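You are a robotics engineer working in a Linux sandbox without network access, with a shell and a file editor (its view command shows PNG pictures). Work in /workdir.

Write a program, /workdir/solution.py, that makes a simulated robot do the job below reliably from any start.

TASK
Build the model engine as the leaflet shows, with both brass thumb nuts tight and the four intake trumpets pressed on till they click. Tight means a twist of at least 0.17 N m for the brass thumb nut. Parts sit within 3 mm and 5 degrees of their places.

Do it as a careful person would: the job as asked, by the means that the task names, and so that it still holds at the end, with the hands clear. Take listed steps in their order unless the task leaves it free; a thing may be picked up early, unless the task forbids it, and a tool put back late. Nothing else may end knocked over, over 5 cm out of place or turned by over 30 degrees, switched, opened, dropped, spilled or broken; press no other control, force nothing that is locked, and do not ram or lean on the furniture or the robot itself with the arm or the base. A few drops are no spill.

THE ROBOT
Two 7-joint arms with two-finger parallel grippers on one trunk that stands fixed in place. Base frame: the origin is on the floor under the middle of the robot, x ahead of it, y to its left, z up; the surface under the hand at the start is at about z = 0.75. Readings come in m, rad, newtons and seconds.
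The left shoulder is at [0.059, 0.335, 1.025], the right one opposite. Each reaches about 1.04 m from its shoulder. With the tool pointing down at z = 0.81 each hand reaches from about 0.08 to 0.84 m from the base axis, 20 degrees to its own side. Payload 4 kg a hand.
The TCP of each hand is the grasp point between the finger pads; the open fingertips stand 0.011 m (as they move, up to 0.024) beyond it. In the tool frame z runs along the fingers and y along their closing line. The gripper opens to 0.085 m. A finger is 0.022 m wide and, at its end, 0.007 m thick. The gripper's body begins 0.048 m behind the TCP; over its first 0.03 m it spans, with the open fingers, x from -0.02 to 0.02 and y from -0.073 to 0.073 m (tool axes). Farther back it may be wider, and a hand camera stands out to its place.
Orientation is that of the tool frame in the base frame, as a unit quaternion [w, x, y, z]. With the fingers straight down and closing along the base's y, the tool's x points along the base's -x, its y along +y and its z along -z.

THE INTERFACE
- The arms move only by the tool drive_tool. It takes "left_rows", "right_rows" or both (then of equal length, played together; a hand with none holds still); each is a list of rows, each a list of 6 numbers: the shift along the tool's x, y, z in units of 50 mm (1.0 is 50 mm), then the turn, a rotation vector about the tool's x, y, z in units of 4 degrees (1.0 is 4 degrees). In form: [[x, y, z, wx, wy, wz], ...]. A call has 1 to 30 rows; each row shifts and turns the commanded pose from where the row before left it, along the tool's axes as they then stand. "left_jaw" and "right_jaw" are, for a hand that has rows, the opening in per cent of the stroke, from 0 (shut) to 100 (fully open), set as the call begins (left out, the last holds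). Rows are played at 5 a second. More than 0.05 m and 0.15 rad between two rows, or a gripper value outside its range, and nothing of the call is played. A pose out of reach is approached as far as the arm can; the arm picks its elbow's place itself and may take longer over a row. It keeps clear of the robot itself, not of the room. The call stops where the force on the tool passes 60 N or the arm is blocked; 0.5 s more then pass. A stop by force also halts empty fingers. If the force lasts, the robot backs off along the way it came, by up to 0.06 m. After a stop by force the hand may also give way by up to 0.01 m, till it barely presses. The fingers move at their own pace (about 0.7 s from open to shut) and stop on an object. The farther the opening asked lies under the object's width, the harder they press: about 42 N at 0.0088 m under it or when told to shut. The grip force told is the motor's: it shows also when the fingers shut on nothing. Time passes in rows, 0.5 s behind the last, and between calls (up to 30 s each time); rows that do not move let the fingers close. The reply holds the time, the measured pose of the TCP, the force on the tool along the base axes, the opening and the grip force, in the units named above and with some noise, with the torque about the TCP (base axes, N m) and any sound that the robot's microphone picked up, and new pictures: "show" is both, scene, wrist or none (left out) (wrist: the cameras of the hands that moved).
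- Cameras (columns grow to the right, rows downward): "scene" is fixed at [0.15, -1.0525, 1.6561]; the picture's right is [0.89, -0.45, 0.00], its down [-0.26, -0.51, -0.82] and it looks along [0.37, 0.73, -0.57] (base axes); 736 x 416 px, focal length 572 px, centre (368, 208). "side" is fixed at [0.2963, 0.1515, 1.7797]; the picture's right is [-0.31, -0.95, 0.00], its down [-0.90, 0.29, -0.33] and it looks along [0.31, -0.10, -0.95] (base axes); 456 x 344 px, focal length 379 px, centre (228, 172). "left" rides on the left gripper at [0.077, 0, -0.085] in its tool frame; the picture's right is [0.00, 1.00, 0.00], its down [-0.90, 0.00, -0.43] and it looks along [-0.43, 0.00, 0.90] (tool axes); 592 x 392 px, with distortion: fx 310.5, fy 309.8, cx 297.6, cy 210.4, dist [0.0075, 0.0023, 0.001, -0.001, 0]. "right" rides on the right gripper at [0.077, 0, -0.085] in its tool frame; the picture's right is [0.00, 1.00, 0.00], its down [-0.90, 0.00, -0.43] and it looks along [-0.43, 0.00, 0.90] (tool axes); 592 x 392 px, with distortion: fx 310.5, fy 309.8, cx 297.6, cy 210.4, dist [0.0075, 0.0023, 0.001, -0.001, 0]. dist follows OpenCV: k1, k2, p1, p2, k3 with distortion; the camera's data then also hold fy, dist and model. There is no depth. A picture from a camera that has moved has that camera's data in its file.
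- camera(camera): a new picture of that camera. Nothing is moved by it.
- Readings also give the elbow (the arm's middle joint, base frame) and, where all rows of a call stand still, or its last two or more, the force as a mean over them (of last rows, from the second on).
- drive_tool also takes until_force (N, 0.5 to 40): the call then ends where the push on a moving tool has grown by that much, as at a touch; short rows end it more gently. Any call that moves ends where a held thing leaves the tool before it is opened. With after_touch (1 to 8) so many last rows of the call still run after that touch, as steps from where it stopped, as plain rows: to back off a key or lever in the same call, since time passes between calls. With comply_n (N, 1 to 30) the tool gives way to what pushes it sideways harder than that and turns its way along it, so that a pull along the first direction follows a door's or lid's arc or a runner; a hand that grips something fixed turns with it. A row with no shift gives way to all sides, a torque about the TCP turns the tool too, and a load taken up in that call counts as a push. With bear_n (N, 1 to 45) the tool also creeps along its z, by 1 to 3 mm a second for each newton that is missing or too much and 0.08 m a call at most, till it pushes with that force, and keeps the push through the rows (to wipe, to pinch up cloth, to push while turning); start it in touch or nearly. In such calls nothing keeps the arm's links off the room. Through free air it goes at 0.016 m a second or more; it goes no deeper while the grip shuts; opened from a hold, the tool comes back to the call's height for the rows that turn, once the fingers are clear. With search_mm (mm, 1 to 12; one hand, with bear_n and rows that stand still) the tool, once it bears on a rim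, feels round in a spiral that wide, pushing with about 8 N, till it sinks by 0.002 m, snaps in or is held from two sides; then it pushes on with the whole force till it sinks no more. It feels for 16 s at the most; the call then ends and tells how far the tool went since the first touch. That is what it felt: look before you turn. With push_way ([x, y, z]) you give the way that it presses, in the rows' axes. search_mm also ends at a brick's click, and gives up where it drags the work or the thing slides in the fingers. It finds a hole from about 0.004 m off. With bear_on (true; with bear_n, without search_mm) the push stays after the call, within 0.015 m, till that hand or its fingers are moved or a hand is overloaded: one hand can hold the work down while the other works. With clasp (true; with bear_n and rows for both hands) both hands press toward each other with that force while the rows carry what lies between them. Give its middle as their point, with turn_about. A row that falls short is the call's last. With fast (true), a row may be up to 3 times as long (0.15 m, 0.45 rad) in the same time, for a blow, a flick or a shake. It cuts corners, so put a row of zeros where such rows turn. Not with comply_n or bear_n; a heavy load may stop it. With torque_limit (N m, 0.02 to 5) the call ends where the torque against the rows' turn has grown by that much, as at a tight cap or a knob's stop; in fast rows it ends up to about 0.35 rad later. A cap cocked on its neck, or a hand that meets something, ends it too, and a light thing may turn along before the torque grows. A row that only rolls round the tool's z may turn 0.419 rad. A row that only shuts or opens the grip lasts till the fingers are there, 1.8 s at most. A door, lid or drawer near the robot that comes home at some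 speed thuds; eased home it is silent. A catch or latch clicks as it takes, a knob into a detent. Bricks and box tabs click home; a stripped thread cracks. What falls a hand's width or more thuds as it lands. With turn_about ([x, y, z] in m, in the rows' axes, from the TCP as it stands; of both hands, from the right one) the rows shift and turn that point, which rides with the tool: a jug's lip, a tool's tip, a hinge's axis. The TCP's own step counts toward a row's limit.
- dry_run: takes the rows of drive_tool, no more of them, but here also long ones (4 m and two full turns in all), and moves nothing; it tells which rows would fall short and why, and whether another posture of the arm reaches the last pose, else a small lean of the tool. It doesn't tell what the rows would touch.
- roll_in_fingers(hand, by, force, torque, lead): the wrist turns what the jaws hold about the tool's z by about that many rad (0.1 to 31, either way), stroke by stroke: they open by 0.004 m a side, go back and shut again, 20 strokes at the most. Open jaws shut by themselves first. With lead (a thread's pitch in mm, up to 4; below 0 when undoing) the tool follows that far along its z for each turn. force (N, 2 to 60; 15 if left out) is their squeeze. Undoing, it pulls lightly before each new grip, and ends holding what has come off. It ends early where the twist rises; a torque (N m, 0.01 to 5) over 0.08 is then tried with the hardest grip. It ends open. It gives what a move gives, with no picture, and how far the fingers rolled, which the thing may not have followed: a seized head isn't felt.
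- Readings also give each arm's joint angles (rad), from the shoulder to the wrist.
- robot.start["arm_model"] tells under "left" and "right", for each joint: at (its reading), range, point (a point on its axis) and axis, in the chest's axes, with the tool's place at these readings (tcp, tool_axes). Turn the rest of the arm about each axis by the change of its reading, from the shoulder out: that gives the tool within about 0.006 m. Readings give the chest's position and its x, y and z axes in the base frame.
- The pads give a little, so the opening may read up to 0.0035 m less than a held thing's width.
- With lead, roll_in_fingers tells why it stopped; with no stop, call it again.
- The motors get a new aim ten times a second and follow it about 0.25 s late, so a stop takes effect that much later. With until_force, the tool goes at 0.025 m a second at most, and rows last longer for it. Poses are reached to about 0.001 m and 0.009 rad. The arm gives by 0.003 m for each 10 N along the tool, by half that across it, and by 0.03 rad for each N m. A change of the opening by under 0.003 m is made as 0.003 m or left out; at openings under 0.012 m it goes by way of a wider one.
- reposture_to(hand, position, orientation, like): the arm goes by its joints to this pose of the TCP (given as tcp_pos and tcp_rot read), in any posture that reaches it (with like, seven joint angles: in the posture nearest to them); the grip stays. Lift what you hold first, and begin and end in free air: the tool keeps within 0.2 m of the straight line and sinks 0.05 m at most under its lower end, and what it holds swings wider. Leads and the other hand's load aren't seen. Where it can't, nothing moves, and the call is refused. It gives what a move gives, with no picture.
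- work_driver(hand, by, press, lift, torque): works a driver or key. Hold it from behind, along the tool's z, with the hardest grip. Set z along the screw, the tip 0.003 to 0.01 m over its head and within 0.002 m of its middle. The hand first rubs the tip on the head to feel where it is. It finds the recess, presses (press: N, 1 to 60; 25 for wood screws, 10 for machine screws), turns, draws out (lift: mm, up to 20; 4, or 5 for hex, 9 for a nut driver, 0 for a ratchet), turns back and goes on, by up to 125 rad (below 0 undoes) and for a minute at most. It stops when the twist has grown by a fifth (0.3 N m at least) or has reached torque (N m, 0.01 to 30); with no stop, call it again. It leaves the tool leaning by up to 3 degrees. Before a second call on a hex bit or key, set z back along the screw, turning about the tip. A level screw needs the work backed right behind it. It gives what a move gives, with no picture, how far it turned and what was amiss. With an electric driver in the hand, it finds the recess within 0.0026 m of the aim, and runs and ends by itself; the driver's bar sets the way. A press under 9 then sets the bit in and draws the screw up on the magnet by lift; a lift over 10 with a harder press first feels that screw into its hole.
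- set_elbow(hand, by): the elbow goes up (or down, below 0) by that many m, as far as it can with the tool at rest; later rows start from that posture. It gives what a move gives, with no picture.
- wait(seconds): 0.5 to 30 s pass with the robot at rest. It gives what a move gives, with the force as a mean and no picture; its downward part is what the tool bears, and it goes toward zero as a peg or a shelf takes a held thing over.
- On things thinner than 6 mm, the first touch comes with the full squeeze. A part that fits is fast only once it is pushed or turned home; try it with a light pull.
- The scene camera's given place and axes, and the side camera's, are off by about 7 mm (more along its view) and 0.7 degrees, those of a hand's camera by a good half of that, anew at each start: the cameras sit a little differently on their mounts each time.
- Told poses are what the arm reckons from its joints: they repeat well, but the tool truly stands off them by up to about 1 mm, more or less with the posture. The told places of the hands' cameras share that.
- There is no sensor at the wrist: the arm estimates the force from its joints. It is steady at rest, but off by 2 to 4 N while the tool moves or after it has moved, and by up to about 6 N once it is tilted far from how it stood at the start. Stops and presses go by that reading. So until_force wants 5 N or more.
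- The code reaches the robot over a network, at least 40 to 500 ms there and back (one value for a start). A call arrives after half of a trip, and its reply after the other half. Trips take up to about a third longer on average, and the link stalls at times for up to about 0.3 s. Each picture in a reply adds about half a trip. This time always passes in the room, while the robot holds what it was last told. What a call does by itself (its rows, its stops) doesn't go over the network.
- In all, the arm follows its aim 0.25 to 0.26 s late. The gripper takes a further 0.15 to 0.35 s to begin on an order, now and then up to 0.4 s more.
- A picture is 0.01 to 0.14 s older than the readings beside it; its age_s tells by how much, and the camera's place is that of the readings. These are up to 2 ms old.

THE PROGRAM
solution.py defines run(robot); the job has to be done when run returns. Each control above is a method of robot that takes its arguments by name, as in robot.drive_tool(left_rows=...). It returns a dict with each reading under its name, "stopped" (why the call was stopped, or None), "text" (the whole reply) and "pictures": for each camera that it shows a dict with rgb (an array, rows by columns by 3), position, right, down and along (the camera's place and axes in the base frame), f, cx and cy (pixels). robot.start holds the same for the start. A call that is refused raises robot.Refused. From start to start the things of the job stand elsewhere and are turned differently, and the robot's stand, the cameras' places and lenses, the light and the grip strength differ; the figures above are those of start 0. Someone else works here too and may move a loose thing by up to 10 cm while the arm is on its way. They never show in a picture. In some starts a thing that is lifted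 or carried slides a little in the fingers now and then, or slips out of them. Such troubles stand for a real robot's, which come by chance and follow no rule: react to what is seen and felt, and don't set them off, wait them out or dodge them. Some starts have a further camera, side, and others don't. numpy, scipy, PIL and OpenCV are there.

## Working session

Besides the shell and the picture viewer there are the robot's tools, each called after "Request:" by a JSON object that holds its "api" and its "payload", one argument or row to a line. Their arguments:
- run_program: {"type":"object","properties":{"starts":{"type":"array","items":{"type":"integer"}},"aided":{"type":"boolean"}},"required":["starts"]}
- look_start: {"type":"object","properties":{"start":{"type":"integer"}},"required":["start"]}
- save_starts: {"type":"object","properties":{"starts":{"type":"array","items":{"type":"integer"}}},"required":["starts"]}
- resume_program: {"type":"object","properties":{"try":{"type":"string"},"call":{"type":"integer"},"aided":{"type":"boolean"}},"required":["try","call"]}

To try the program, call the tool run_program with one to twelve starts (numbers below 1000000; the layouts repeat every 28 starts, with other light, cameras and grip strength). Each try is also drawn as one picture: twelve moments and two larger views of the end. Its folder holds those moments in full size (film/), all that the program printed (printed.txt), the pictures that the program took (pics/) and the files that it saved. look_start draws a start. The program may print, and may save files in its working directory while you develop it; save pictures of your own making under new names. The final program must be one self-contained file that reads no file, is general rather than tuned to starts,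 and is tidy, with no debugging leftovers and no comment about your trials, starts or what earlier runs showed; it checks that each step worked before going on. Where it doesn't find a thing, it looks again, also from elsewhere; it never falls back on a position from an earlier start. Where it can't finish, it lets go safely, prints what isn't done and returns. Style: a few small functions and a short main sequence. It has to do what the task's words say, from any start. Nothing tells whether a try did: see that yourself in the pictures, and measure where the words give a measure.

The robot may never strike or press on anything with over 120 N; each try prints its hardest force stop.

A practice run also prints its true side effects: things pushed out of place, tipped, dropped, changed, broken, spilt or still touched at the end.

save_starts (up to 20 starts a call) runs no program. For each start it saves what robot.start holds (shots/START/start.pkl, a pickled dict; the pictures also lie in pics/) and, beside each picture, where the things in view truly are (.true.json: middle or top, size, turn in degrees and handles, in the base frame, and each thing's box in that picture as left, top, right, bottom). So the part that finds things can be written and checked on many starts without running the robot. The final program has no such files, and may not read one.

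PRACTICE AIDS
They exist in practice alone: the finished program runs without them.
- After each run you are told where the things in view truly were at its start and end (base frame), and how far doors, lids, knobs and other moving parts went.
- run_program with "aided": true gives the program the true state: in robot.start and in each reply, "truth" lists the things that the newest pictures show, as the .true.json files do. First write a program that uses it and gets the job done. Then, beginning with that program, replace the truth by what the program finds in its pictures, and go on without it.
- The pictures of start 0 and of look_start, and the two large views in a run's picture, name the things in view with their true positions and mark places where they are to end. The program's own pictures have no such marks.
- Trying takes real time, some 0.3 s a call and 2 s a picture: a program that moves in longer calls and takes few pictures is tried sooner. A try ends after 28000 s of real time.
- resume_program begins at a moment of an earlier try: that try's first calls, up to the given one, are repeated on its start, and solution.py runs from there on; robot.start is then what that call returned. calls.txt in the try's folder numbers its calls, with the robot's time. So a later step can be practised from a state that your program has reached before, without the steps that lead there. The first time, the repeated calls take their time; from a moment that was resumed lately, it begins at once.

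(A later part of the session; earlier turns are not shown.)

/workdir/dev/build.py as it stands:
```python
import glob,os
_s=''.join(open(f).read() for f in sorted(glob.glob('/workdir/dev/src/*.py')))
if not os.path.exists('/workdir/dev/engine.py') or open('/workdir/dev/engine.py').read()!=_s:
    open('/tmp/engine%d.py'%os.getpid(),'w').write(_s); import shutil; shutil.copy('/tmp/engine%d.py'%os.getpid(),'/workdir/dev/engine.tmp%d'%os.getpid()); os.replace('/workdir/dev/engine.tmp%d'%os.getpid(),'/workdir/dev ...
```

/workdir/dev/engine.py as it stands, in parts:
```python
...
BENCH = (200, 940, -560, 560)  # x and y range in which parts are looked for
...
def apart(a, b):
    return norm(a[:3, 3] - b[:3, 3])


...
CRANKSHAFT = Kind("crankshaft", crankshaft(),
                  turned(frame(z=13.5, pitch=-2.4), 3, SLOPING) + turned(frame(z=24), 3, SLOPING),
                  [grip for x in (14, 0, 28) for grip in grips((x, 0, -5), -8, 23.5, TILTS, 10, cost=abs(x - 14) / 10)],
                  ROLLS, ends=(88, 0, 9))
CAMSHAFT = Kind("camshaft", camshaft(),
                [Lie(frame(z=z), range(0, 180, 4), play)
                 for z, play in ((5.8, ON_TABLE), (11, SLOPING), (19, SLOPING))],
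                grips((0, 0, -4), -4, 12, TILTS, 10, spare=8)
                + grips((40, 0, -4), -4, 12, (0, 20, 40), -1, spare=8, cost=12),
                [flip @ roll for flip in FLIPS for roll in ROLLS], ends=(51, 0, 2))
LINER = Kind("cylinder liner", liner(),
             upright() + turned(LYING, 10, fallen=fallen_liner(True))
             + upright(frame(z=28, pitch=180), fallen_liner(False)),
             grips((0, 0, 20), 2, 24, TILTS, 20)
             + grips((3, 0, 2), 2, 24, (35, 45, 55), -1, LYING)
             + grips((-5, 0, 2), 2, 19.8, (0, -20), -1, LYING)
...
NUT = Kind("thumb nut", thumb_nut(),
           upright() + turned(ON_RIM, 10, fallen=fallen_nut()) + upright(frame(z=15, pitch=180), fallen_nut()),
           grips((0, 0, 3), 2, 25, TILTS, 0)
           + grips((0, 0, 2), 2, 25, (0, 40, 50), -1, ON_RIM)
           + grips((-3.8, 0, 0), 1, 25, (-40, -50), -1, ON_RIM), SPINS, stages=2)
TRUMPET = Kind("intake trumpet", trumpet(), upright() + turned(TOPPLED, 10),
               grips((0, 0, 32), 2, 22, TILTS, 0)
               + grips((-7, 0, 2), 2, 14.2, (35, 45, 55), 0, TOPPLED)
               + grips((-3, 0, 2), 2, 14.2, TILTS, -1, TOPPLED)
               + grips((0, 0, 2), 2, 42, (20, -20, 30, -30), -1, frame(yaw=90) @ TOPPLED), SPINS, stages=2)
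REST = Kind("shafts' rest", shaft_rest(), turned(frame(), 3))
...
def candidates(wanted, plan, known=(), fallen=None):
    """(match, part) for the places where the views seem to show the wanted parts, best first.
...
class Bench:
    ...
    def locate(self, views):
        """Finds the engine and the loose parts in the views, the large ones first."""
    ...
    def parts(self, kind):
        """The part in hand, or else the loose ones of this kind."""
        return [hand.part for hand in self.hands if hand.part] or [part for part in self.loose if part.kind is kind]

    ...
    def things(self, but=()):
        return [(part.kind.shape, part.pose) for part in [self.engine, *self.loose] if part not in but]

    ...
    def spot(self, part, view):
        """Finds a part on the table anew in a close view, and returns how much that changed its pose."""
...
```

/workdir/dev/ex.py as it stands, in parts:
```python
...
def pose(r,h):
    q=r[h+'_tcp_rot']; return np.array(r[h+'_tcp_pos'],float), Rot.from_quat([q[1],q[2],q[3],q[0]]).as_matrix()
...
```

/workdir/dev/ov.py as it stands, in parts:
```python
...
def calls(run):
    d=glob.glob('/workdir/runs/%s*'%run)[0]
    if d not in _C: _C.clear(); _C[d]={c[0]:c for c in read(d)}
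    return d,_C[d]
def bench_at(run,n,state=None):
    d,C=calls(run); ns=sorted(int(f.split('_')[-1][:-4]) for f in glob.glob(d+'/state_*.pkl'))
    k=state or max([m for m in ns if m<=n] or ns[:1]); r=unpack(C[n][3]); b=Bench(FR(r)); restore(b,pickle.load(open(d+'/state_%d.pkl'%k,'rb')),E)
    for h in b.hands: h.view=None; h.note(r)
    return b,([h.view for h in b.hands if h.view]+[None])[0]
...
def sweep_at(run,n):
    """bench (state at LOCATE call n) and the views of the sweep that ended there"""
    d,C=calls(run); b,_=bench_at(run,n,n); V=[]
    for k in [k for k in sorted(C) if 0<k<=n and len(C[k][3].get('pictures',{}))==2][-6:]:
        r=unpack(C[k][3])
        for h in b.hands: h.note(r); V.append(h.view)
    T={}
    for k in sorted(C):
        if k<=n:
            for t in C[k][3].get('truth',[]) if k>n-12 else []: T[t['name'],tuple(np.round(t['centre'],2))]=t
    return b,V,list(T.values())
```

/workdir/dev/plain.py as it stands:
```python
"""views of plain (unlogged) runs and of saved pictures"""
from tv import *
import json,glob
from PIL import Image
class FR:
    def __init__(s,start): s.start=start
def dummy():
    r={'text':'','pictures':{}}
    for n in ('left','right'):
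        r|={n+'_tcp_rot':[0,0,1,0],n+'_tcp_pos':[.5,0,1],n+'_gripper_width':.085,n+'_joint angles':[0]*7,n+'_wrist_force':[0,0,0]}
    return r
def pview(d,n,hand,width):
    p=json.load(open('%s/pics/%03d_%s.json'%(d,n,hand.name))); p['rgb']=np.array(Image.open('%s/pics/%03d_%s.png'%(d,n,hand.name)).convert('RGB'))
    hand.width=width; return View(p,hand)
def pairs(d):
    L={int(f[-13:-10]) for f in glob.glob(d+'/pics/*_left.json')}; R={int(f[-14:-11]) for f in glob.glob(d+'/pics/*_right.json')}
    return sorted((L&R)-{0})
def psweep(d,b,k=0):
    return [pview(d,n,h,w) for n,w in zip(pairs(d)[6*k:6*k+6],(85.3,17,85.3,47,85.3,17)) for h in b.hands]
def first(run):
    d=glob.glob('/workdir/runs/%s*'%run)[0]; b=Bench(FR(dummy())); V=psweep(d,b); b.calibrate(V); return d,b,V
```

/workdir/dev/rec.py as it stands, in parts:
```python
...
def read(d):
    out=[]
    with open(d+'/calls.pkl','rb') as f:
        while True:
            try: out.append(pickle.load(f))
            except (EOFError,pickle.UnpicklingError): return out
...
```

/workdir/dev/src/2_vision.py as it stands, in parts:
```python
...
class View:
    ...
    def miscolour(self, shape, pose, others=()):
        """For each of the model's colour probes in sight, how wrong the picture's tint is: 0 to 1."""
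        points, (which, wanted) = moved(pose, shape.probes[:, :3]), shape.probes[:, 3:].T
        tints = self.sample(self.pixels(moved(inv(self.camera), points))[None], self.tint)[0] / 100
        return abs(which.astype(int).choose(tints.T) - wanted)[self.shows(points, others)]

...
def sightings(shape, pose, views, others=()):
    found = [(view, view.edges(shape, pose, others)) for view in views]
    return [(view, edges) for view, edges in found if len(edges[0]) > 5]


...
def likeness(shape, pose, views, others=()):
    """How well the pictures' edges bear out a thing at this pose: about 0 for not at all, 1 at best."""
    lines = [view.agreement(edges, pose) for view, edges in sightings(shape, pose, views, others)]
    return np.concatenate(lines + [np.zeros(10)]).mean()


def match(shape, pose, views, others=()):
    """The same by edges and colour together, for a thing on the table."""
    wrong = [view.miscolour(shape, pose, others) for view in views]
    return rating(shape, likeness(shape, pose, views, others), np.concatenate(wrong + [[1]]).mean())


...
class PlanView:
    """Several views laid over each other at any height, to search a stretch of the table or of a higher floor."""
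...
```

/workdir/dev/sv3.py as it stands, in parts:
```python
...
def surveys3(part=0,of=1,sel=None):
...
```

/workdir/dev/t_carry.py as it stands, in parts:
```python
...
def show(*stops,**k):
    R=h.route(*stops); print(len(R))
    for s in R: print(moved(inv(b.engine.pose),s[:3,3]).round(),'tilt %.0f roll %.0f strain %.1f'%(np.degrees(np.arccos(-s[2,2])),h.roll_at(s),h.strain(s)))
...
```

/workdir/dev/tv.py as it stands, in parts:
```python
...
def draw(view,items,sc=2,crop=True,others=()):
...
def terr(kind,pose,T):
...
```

View /workdir/view/a.png

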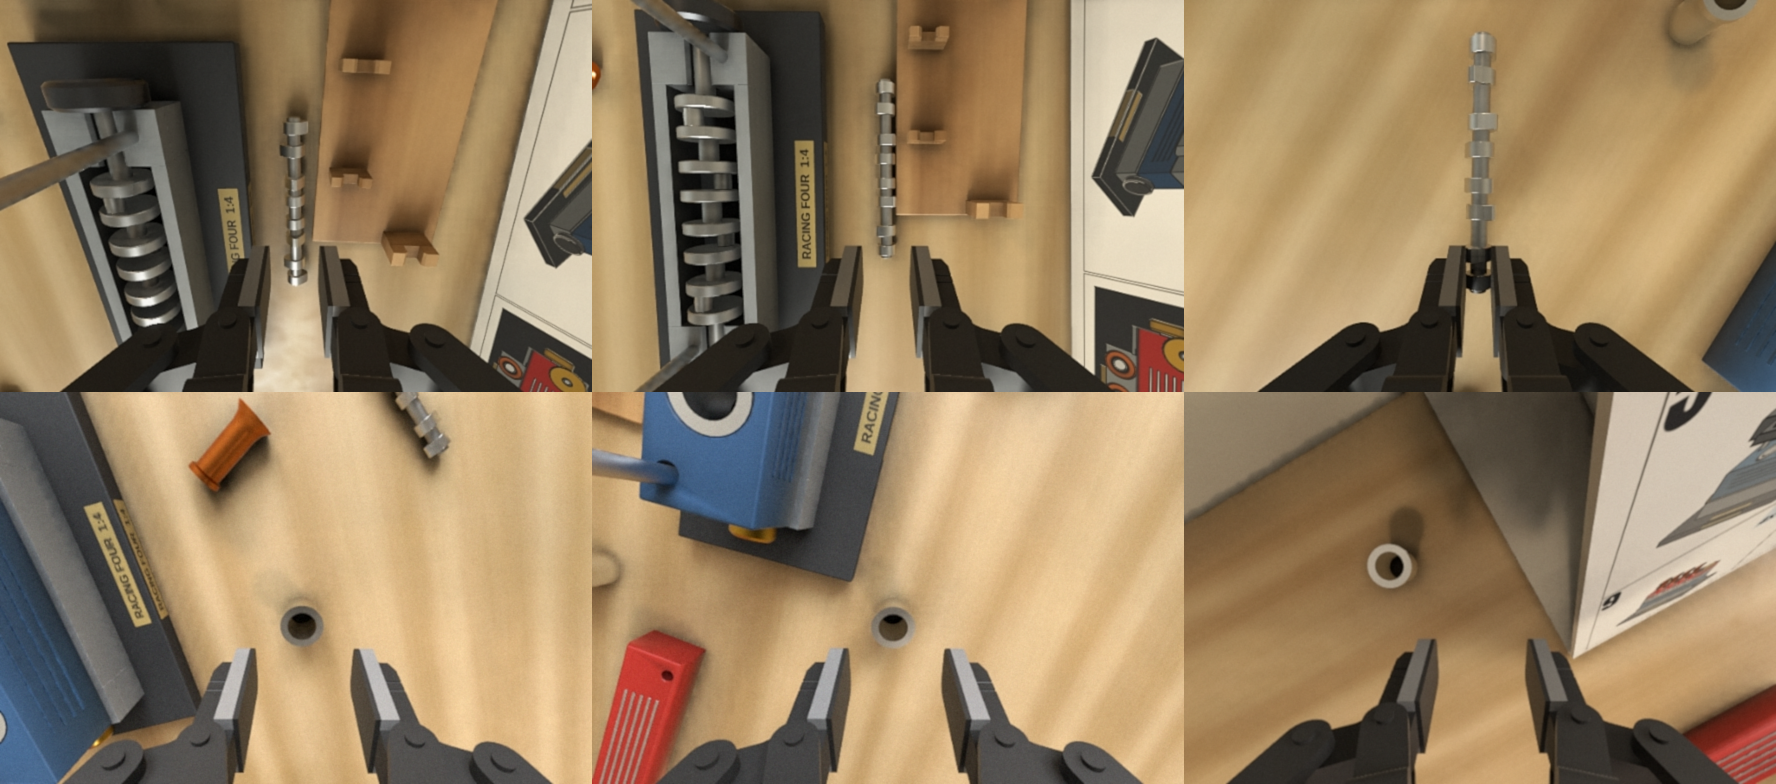

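```bash
cd /workdir/dev; cat > t_all3.py <<'E'
from sv3 import *
for k,b,V,T in surveys3(int(sys.argv[1]),2):
    old=[b.engine]+b.loose; b.engine,b.loose=None,[]; b.locate(V); new=[b.engine]+b.loose
    line='%d(%d) n=%d/%d'%(k,k%28,len(new),len(old))
    for p in new:
        d=min([apart(p.pose,q.pose) for q in old if q.kind is p.kind]+[999])
        if d>2: line+=' [%s new %s moved %.0f]'%(p.kind.name,p.pose[:3,3].round(),d)
    low=min(new,key=lambda p:match(p.shape,p.pose,V,b.things([p]))-(p.kind is REST)*-1)
    print(line,'low',low.kind.name,'%.2f'%match(low.shape,low.pose,V,b.things([low])),'clutter',len(b.clutter),flush=True)
E
(python t_all3.py 0 > p0.txt 2>&1 &); (python t_all3.py 1 > p1.txt 2>&1 &); for r in 037_start114 039_start116 042_start171; do echo $r; grep -n -B12 "tight spot" ../runs/$r/log.txt | cut -c1-220; ls ../runs/$r | grep state | tr '\n' ' '; done
```

```text
037_start114
189- 299  824 LOCATE 47s engine [473.4 11.6 -124.1] {'cover': 1, ' rest': 1, 'b nut': 2, 'umpet': 4}
190- 299  824    FOUND [386.8 106.1 750.0] lie 0
191- 299  824    TRUE [387.0 102.0 767.0] 10.0 90
192- 301  857 PLAN cam cover r cost 27 from [386.8 106.1 0.0] tilt 10 -> seat tilt 10 w35 1.7s J56 [49.6 89.5]
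193- 302  864    !! spot the cam cover is not where it was [26.7 26.7 29.0 29.0] [16.0]
194- 302  864    !! take the cam cover is not where it was [26.7 26.7 29.0 29.0] [16.0]
195- 302  864 PRINT Trouble: the cam cover is not where it was
196- 327  923 LOCATE 71s engine [473.3 11.8 -124.1] {'cover': 1, ' rest': 1, 'b nut': 2, 'umpet': 4}
197- 327  923    FOUND [387.1 104.5 750.1] lie 0
198- 327  923    TRUE [387.0 102.0 767.0] 10.0 90
199- 329  956 PLAN cam cover l cost 31 from [387.1 104.5 0.1] tilt 10 -> PUSH [-29.6 -5.2] tilt 10 w0 2.9s J56 [28.6 71.0]
200- 332  971   lower left 2.7  F [0.2 -0.3 4.2] 
201: 337  978 PRINT Trouble: the cam cover had to be pushed out of a tight spot
202- 362 1038 LOCATE 72s engine [473.4 11.7 -124.1] {'cover': 1, ' rest': 1, 'b nut': 2, 'umpet': 4}
203- 362 1038    FOUND [351.3 97.0 750.2] lie 0
204- 362 1038    TRUE [387.0 102.0 767.0] 10.0 90
205- 362 1038    TRUE [352.0  95.0 767.0] 11.0 90
206- 364 1071 PLAN cam cover l cost 25 from [351.3 97.0 0.2] tilt 0 -> seat tilt 0 w35 1.5s J56 [28.6 71.2]
207- 365 1075    !! spot the cam cover is not where it was [21.5 21.5 14.4 14.4] [9.4]
208- 365 1075    !! take the cam cover is not where it was [21.5 21.5 14.4 14.4] [9.4]
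209- 365 1075 PRINT Trouble: the cam cover is not where it was
210- 390 1136 LOCATE 71s engine [473.4 11.7 -124.1] {'cover': 1, ' rest': 1, 'b nut': 2, 'umpet': 4}
211- 390 1136    FOUND [351.2 97.1 750.2] lie 0
212- 390 1136    TRUE [352.0  95.0 767.0] 11.0 90
213- 392 1169 PLAN cam cover l cost 7 from [351.2 97.1 0.2] tilt 30 -> PUSH [29.4 6.0] tilt 30 w0 3.1s J56 [28.9 71.0]
214: 398 1189 PRINT Trouble: the cam cover had to be pushed out of a tight spot
state_108.pkl state_110.pkl state_119.pkl state_126.pkl state_138.pkl state_147.pkl state_155.pkl state_175.pkl state_177.pkl state_18.pkl state_191.pkl state_204.pkl state_213.pkl state_224.pkl state_234.pkl state_251.pkl state_253.pkl state_26.pkl state_279.pkl state_299.pkl state_327.pkl state_35.pkl state_362.pkl state_390.pkl state_43.pkl state_60.pkl state_62.pkl state_71.pkl state_79.pkl state_87.pkl state_9.pkl state_92.pkl 039_start116
1-  32   93 REDO /workdir/runs/037_start116 32 0.09999999999998899
2-  32   93 LOCATE 36s engine [594.6 20.9 -89.8] {'block': 1, 'cover': 1, ' head': 1, 'shaft': 2, ' rest': 1, 'umpet': 4, 'b nut': 2, 'liner': 4}
3-  34  131   eng 76 [0.9 1.3 0.3 -0.1]
4-  34  131   NOT SEATED inf crankshaft 6/6/3 [-2.5 0.2 -2.2 0.0 -0.9 -0.2] 0.14
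5-  35  131 PLAN crankshaft l cost 35 from [628.0 21.2 29.2] tilt 10 -> PUSH [0.8 -89.9] tilt 10 w0 15.2s J56 [24.7 73.4]
6:  40  167 PRINT Trouble: the crankshaft had to be pushed out of a tight spot
7-  49  187 LOCATE 30s engine [594.4 20.9 -89.8] {'block': 1, 'cover': 1, ' head': 1, 'shaft': 2, ' rest': 1, 'umpet': 4, 'b nut': 2, 'liner': 4}
8-  51  222 PLAN crankshaft l cost 13 from [628.3 -30.1 27.1] tilt 10 -> PUSH [0.0 -30.0] tilt 10 w0 14.1s J56 [31.6 76.7]
9:  56  238 PRINT Trouble: the crankshaft had to be pushed out of a tight spot
10-  73  275 LOCATE 54s engine [594.3 20.5 -89.9] {'block': 1, 'cover': 1, ' head': 1, 'shaft': 2, ' rest': 1, 'umpet': 4, 'b nut': 2, 'liner': 4}
11-  75  309 PLAN crankshaft r cost 18 from [628.2 -31.1 27.2] tilt 2 -> PUSH [-0.4 150.0] tilt 2 w0 14.5s J56 [8.7 74.8]
12:  84  332 PRINT Trouble: the crankshaft had to be pushed out of a tight spot
13- 101  367 LOCATE 57s engine [582.8 102.9 -81.1] {'block': 1, 'cover': 1, ' head': 1, 'shaft': 2, ' rest': 1, 'umpet': 4, 'b nut': 2, 'liner': 4}
14- 103  401 PLAN crankshaft l cost 11 from [620.2 85.8 27.2] tilt 10 -> PUSH [8.7 -59.4] tilt 10 w0 14.3s J56 [29.4 72.7]
15: 108  418 PRINT Trouble: the crankshaft had to be pushed out of a tight spot
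16- 133  472 LOCATE 69s engine [582.9 102.7 -81.1] {'block': 1, 'cover': 1, ' head': 1, 'shaft': 2, ' rest': 1, 'umpet': 4, 'b nut': 2, 'liner': 4}
17- 135  506 PLAN crankshaft l cost 22 from [622.0 65.0 27.7] tilt 10 -> PUSH [9.1 -59.3] tilt 10 w0 12.9s J56 [28.8 71.5]
18: 141  524 PRINT Trouble: the crankshaft had to be pushed out of a tight spot
19- 166  579 LOCATE 73s engine [582.8 102.7 -81.0] {'block': 1, 'cover': 1, ' head': 1, 'shaft': 2, ' rest': 1, 'umpet': 4, 'b nut': 2, 'liner': 4}
20- 168  612 PLAN crankshaft r cost 31 from [623.1 58.0 27.7] tilt 2 -> PUSH [-4.6 29.6] tilt 2 w0 13.4s J56 [2.0 65.7]
21: 174  632 PRINT Trouble: the crankshaft had to be pushed out of a tight spot
22- 199  687 LOCATE 74s engine [582.8 103.5 -80.9] {'block': 1, 'cover': 1, ' head': 1, 'shaft': 2, ' rest': 1, 'umpet': 4, 'b nut': 2, 'liner': 4}
23- 201  721 PLAN crankshaft l cost 26 from [619.4 90.3 29.4] tilt 0 -> PUSH [-21.4 148.4] tilt 0 w0 13.1s J56 [27.8 71.2]
24: 209  744 PRINT Trouble: the crankshaft had to be pushed out of a tight spot
state_101.pkl state_133.pkl state_166.pkl state_199.pkl state_32.pkl state_34.pkl state_49.pkl state_73.pkl 042_start171
1-   9   24 LOCATE 25s engine [594.9 69.9 -89.9] {'block': 1, 'cover': 1, ' head': 1, 'shaft': 2, ' rest': 1, 'b nut': 2, 'umpet': 4, 'liner': 4}
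2-   9   24 SCENARIO 0 [('CRANKSHAFT', (0, 36, 29))]
3-  11   57 PLAN crankshaft r cost 3 from [742.3 -38.7 22.5] tilt 17 -> stage1 [630.9 69.9] tilt 14 w24 0.3s J56 [17.8 76.2]
4-  12   61   spot 20/20/18/18/10/10/10/10 m 13 [0.1 0.0 -0.2 0.0 0.0 -0.1]
5-  25  121   held 15/13/8/2/20/16/46/26 [1.0 -0.0 1.3 0.1 0.1 -0.2] w 24.0
6-  26  123   took w 24.0
7-  28  129   lower left 23.3 [-0.3 35.7 52.4] F [-0.6 0.4 -0.1] STOP
8-  30  132 SET UP CRANKSHAFT
9-  39  148 LOCATE 39s engine [595.0 69.8 -89.9] {'block': 1, 'cover': 1, ' head': 1, 'shaft': 2, ' rest': 1, 'b nut': 2, 'umpet': 4, 'liner': 4}
10-  39  148    FOUND [631.6 71.7 779.3] lie 0
11-  39  148    TRUE [632.0  71.0 780.0] -90.0 23
12-  41  182 PLAN crankshaft l cost 13 from [631.6 71.7 29.3] tilt 0 -> PUSH [-0.5 119.9] tilt 0 w0 9.7s J56 [20.8 72.8]
13:  47  202 PRINT Trouble: the crankshaft had to be pushed out of a tight spot
state_39.pkl state_56.pkl state_66.pkl state_74.pkl state_80.pkl state_84.pkl state_9.pkl state_92.pkl 
```

```bash
cd /workdir/dev; cat > t_sp9.py <<'E'
from ov import *
for run,st,n in (('042_start171',39,42),('037_start114',327,330),('037_start114',390,393),('039_start116',49,52),('039_start116',73,76),('039_start116',101,104),('039_start116',133,136),('039_start116',166,169),('039_start116',199,202)):
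    d,C=calls(run); m=[k for k in range(n-1,n+6) if len(C[k][3].get('pictures',{}))==1][0]
    try:
        b,v=bench_at(run,m,st)
    except Exception as e: print(run,'restore',repr(e)); continue
    b.ghosts=[]; kind=b.todo[0].kind; b.fallen=kind; p=b.parts(kind)[0]
    try: print(run,m,kind.name,'moved %.1f'%b.spot(p,v))
    except Trouble as t: print(run,m,t)
E
python t_sp9.py
```

```text
042_start171 43 crankshaft moved 1.1
037_start114 331 cam cover moved 181.2
037_start114 394 cam cover moved 181.4
039_start116 53 crankshaft moved 0.9
039_start116 77 crankshaft moved 0.3
039_start116 105 crankshaft moved 0.4
039_start116 137 crankshaft moved 0.3
039_start116 170 crankshaft moved 0.6
039_start116 203 crankshaft moved 1.0
```

```bash
cd /workdir/dev; sleep 560; cat p0.txt p1.txt
```

```text
28(0) n=17/17 low cylinder liner 0.54 clutter 6079
30(2) n=17/17 [intake trumpet new [ 699. -312.  759.] moved 43] low cylinder liner 0.48 clutter 8747
32(4) n=17/17 low cylinder liner 0.41 clutter 7629
34(6) n=17/17 low cylinder head 0.48 clutter 7825
36(8) n=17/17 low intake trumpet 0.42 clutter 8148
38(10) n=17/17 low cylinder liner 0.34 clutter 7130
40(12) n=17/17 low cylinder liner 0.47 clutter 6734
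42(14) n=17/17 low cylinder liner 0.47 clutter 7348
44(16) n=17/17 low cylinder liner 0.50 clutter 7620
46(18) n=17/17 low cylinder liner 0.38 clutter 7958
48(20) n=17/17 low intake trumpet 0.42 clutter 6358
50(22) n=17/17 low cylinder liner 0.48 clutter 5873
52(24) n=17/17 [intake trumpet new [444. -41. 759.] moved 3] low intake trumpet 0.31 clutter 8201
54(26) n=17/17 low intake trumpet 0.33 clutter 6692
59(3) n=17/17 low cylinder liner 0.39 clutter 7842
72(16) n=17/17 low cylinder liner 0.41 clutter 7995
74(18) n=17/17 low intake trumpet 0.37 clutter 6601
76(20) n=17/17 [crankshaft new [710. -82. 774.] moved 372] low intake trumpet 0.37 clutter 7672
80(24) n=17/17 low intake trumpet 0.33 clutter 8500
82(26) n=17/17 low thumb nut 0.42 clutter 6745
100(16) n=17/17 low cylinder liner 0.45 clutter 7196
104(20) n=17/17 low intake trumpet 0.44 clutter 5222
110(26) n=17/17 low intake trumpet 0.45 clutter 7620
112(0) n=17/17 low cylinder liner 0.51 clutter 5649
114(2) n=17/17 low cylinder liner 0.47 clutter 6587
117(5) n=17/17 low cylinder liner 0.47 clutter 5864
29(1) n=17/17 low cylinder liner 0.41 clutter 9133
31(3) n=17/17 low cylinder liner 0.38 clutter 8004
33(5) n=17/17 low thumb nut 0.43 clutter 6071
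35(7) n=17/17 low cylinder liner 0.42 clutter 9627
37(9) n=17/17 low cylinder liner 0.40 clutter 8775
39(11) n=17/17 low cylinder liner 0.47 clutter 9271
41(13) n=17/17 [camshaft new [ 670. -106.  759.] moved 3] low intake trumpet 0.36 clutter 5180
43(15) n=17/17 [intake trumpet new [ 485. -154.  759.] moved 3] low intake trumpet 0.27 clutter 7785
45(17) n=17/17 [intake trumpet new [ 754. -105.  759.] moved 43] low intake trumpet 0.42 clutter 6821
47(19) n=17/17 low intake trumpet 0.45 clutter 7253
49(21) n=17/17 low intake trumpet 0.42 clutter 5289
51(23) n=17/17 [shafts' rest new [747.  42. 750.] moved 33] [intake trumpet new [ 722. -153.  759.] moved 43] low intake trumpet 0.44 clutter 9636
53(25) n=17/17 low intake trumpet 0.43 clutter 6476
55(27) n=17/17 low intake trumpet 0.34 clutter 7153
62(6) n=17/17 low cylinder head 0.49 clutter 6549
73(17) n=17/17 [intake trumpet new [ 700. -227.  759.] moved 43] low intake trumpet 0.37 clutter 6303
75(19) n=17/17 low intake trumpet 0.44 clutter 6701
77(21) n=17/17 low intake trumpet 0.41 clutter 4697
81(25) n=17/17 low cylinder liner 0.34 clutter 5359
83(27) n=17/17 low intake trumpet 0.37 clutter 7038
102(18) n=17/17 low intake trumpet 0.35 clutter 7679
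108(24) n=17/17 low intake trumpet 0.25 clutter 7855
111(27) n=17/17 low intake trumpet 0.31 clutter 6806
113(1) n=17/17 low cylinder liner 0.28 clutter 8286
116(4) n=17/17 low cylinder liner 0.47 clutter 7838
118(6) n=17/17 low cylinder liner 0.44 clutter 6382
```

```bash
cd /workdir/dev; sleep 150; tail -n 9 p0.txt; tail -n 9 p1.txt; cat > t_x9.py <<'E'
from sv3 import *
for k,b,V,T in surveys3(sel=[30,45,51,73,76]):
    for p in b.loose:
        if p.kind in (TRUMPET,CRANKSHAFT):
            d,a,t=terr(p.kind,p.pose,T)
            if abs(a)>15 or norm(d)>8: print(k,'OLD wrong',p.kind.name,p.pose[:3,3].round(),d,a)
    print(k,[(np.array(t['centre'])*1000,t['yaw']) for t in T if 'rest' in t['name'] or 'stand' in t['name']],[p.pose[:3,3] for p in b.loose if p.kind is REST])
E
python t_x9.py
```

```text
117(5) n=17/17 low cylinder liner 0.47 clutter 5864
126(14) n=17/17 low cylinder liner 0.46 clutter 7021
129(17) n=17/17 [shafts' rest new [768.  21. 750.] moved 3] low intake trumpet 0.37 clutter 4029
143(3) n=17/16 [shafts' rest new [727.  71. 750.] moved 999] low cylinder liner 0.39 clutter 9144
154(14) n=17/17 low intake trumpet 0.50 clutter 8730
164(24) n=17/17 low intake trumpet 0.29 clutter 8510
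168850(10) n=17/17 [camshaft new [ 776. -235.  758.] moved 388] low cylinder liner 0.42 clutter 5552
740718(6) n=17/17 low cylinder head 0.45 clutter 6877
846104(0) n=17/17 low cylinder head 0.53 clutter 5614
118(6) n=17/17 low cylinder liner 0.44 clutter 6382
127(15) n=17/17 low intake trumpet 0.32 clutter 7077
136(24) n=17/17 low intake trumpet 0.31 clutter 7966
146(6) n=17/17 low cylinder head 0.44 clutter 8654
155(15) n=17/17 low intake trumpet 0.24 clutter 8355
171(3) n=17/17 low cylinder head 0.44 clutter 8484
683169(25) n=17/17 low cylinder liner 0.42 clutter 6193
816745(13) n=17/17 low intake trumpet 0.36 clutter 5753
893491(11) n=17/17 low intake trumpet 0.46 clutter 8731
30 OLD wrong intake trumpet [ 742. -316.  759.] [1.73 1.36 0.14] -178.6101991131335
30 [] [array([708.34,   6.12, 750.04])]
45 OLD wrong intake trumpet [ 797. -112.  759.] [0.94 0.36 0.03] -176.59151826284278
45 [] [array([765.74,  21.08, 750.08])]
51 OLD wrong intake trumpet [ 764. -156.  759.] [0.45 0.57 0.06] -179.05889982817177
51 [] [array([713.57,  44.59, 750.04])]
73 [] [array([771.92,  20.21, 750.06])]
76 OLD wrong crankshaft [647. 285. 758.] [-63.05 367.03 -16.53] -90.14828064916924
76 [] [array([693.73, -81.63, 750.09])]
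```

```bash
cd /workdir/dev; cat > t_x10.py <<'E'
from sv3 import *
ims=[]
for k,b,V,T in surveys3(sel=[155,108,113,54]):
    others=[(p.kind.shape,p.pose) for p in [b.engine]+b.loose if p.kind not in (CAMSHAFT,TRUMPET,LINER,NUT)]
    P=PlanView(V,BENCH,others); K=LINER if k==113 else TRUMPET; C=candidates({K:4},P)
    print(k,[(round(s,2),*p.pose[:2,3].round().astype(int).tolist(),round(norm(terr(K,p.pose,T)[0]))) for s,p in C[:14]])
    low=min([p for p in b.loose if p.kind is K],key=lambda p:match(p.shape,p.pose,V,others)); print(' low',low.pose[:3,3],likeness(low.shape,low.pose,V,others),[v.miscolour(low.shape,low.pose,others).mean().round(2) for v in V if len(v.miscolour(low.shape,low.pose,others))])
    row=[cv2.resize(draw(v,[(low.shape,low.pose)],3,others=others),(240,240)) for v,e in sightings(low.shape,low.pose,V,others)][:6]
    ims+=row+[np.zeros((240,240,3),np.uint8)]*(6-len(row))
show(ims,6)
E
python t_x10.py
```

```text
54 [(np.float64(0.7), 569, -220, 1), (np.float64(0.63), 629, -259, 1), (np.float64(0.57), 709, -294, 2), (np.float64(0.53), 530, -238, 1), (np.float64(0.5), 631, -216, 1), (np.float64(0.43), 751, -305, 2), (np.float64(0.33), 583, -320, 1), (np.float64(0.29), 623, -334, 2), (np.float64(0.17), 681, -345, 75), (np.float64(0.17), 871, -343, 129), (np.float64(0.14), 853, -331, 148), (np.float64(0.12), 884, -355, 145), (np.float64(0.12), 702, -382, 76), (np.float64(0.11), 690, -371, 69)]
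 low [ 583.   -319.57  759.22] 0.32298871685508884 [np.float64(0.03), np.float64(0.35), np.float64(0.17), np.float64(0.01)]
108 [(np.float64(0.7), 671, -103, 1), (np.float64(0.53), 629, -95, 1), (np.float64(0.41), 474, -85, 0), (np.float64(0.38), 444, -44, 1), (np.float64(0.33), 515, -98, 1), (np.float64(0.32), 487, -40, 0), (np.float64(0.25), 422, -180, 3), (np.float64(0.22), 381, -163, 5), (np.float64(0.17), 443, 411, 454), (np.float64(0.16), 634, -97, 19), (np.float64(0.12), 723, -85, 74), (np.float64(0.1), 723, -68, 73), (np.float64(0.1), 724, -110, 75), (np.float64(0.09), 724, -127, 74)]
 low [ 421.72 -179.52  759.24] 0.2675910358727718 [np.float64(0.1), np.float64(0.0), np.float64(0.4)]
113 [(np.float64(0.46), 598, 298, 1), (np.float64(0.44), 737, 245, 1), (np.float64(0.39), 422, 84, 1), (np.float64(0.28), 768, 398, 1), (np.float64(0.11), 569, -250, 365), (np.float64(0.06), 883, -537, 774), (np.float64(0.05), 569, -310, 421), (np.float64(0.04), 666, -384, 528), (np.float64(0.0), 659, -384, 525), (np.float64(-0.01), 549, -249, 356)]
 low [768.44 398.46 750.05] 0.4366671293851162 [np.float64(0.0), np.float64(0.6), np.float64(0.0), np.float64(0.0), np.float64(0.0), np.float64(0.0)]
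155 [(np.float64(0.73), 600, 124, 1), (np.float64(0.52), 558, 130, 1), (np.float64(0.44), 434, -303, 2), (np.float64(0.4), 486, -156, 1), (np.float64(0.35), 466, -331, 1), (np.float64(0.32), 528, -149, 2), (np.float64(0.24), 437, -208, 4), (np.float64(0.22), 395, -217, 2), (np.float64(0.21), 408, -71, 129), (np.float64(0.16), 412, -80, 134), (np.float64(0.1), 411, -37, 135), (np.float64(0.1), 675, 14, 161), (np.float64(0.09), 413, -52, 126), (np.float64(0.08), 662, -27, 160)]
 low [ 437.21 -208.23  759.18] 0.27720568218784475 [np.float64(0.02), np.float64(0.54), np.float64(0.0)]
```

View /workdir/view/a.png

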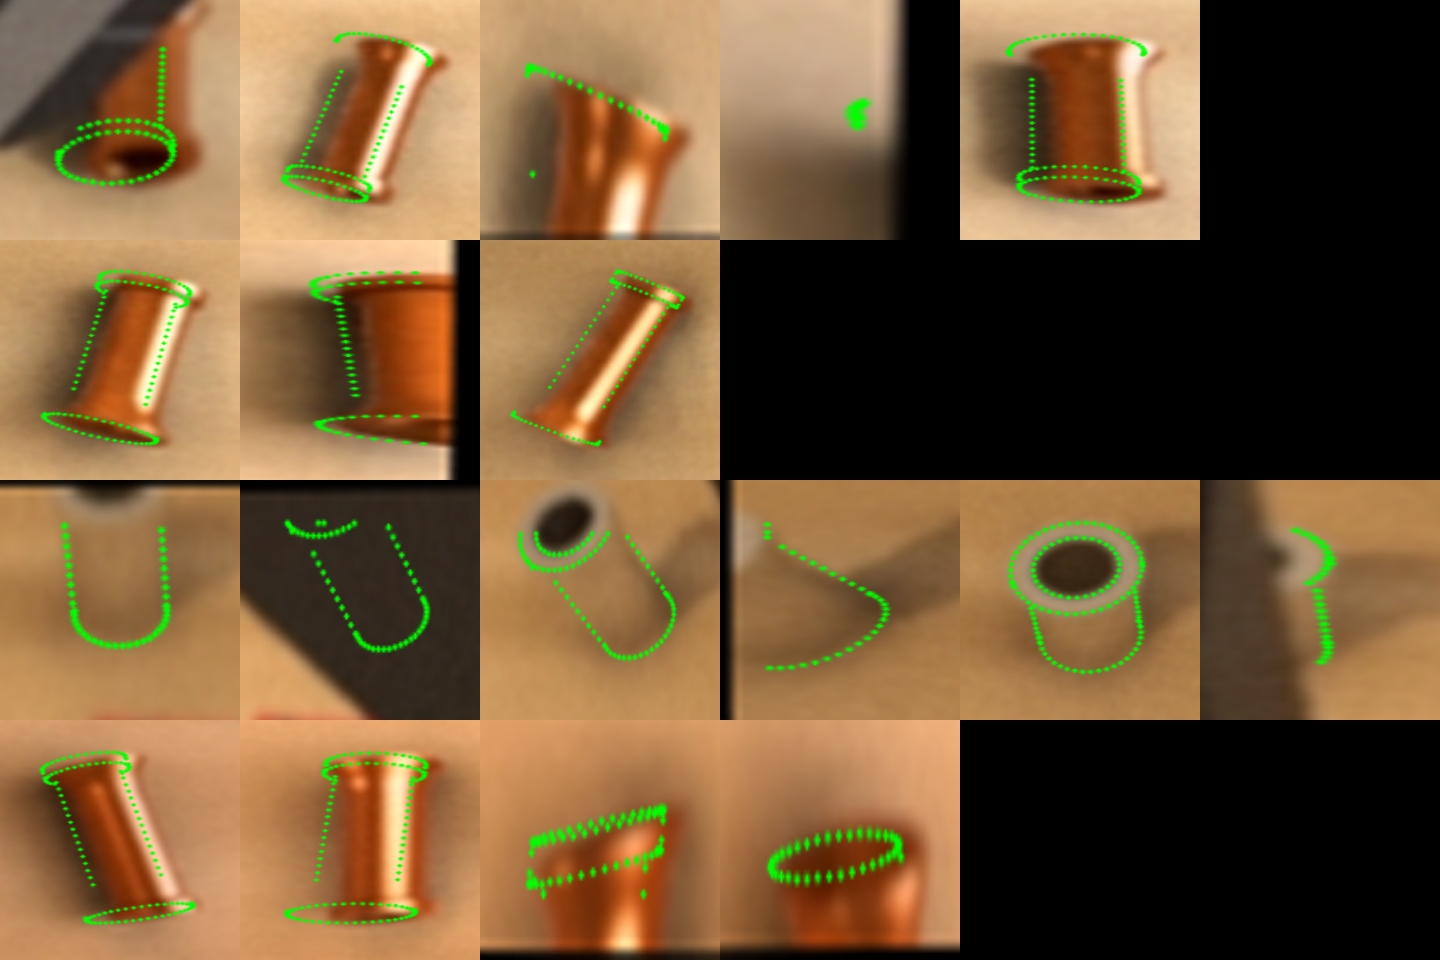

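```bash
cd /workdir/dev; python build.py; cp engine.py ../solution.py; cp -r src src_044; awk 'length>120' ../solution.py | wc -l; python -c "import ast;ast.parse(open('/workdir/solution.py').read())"; pgrep -af "t_all3|t_c1"
```

```text
0
```

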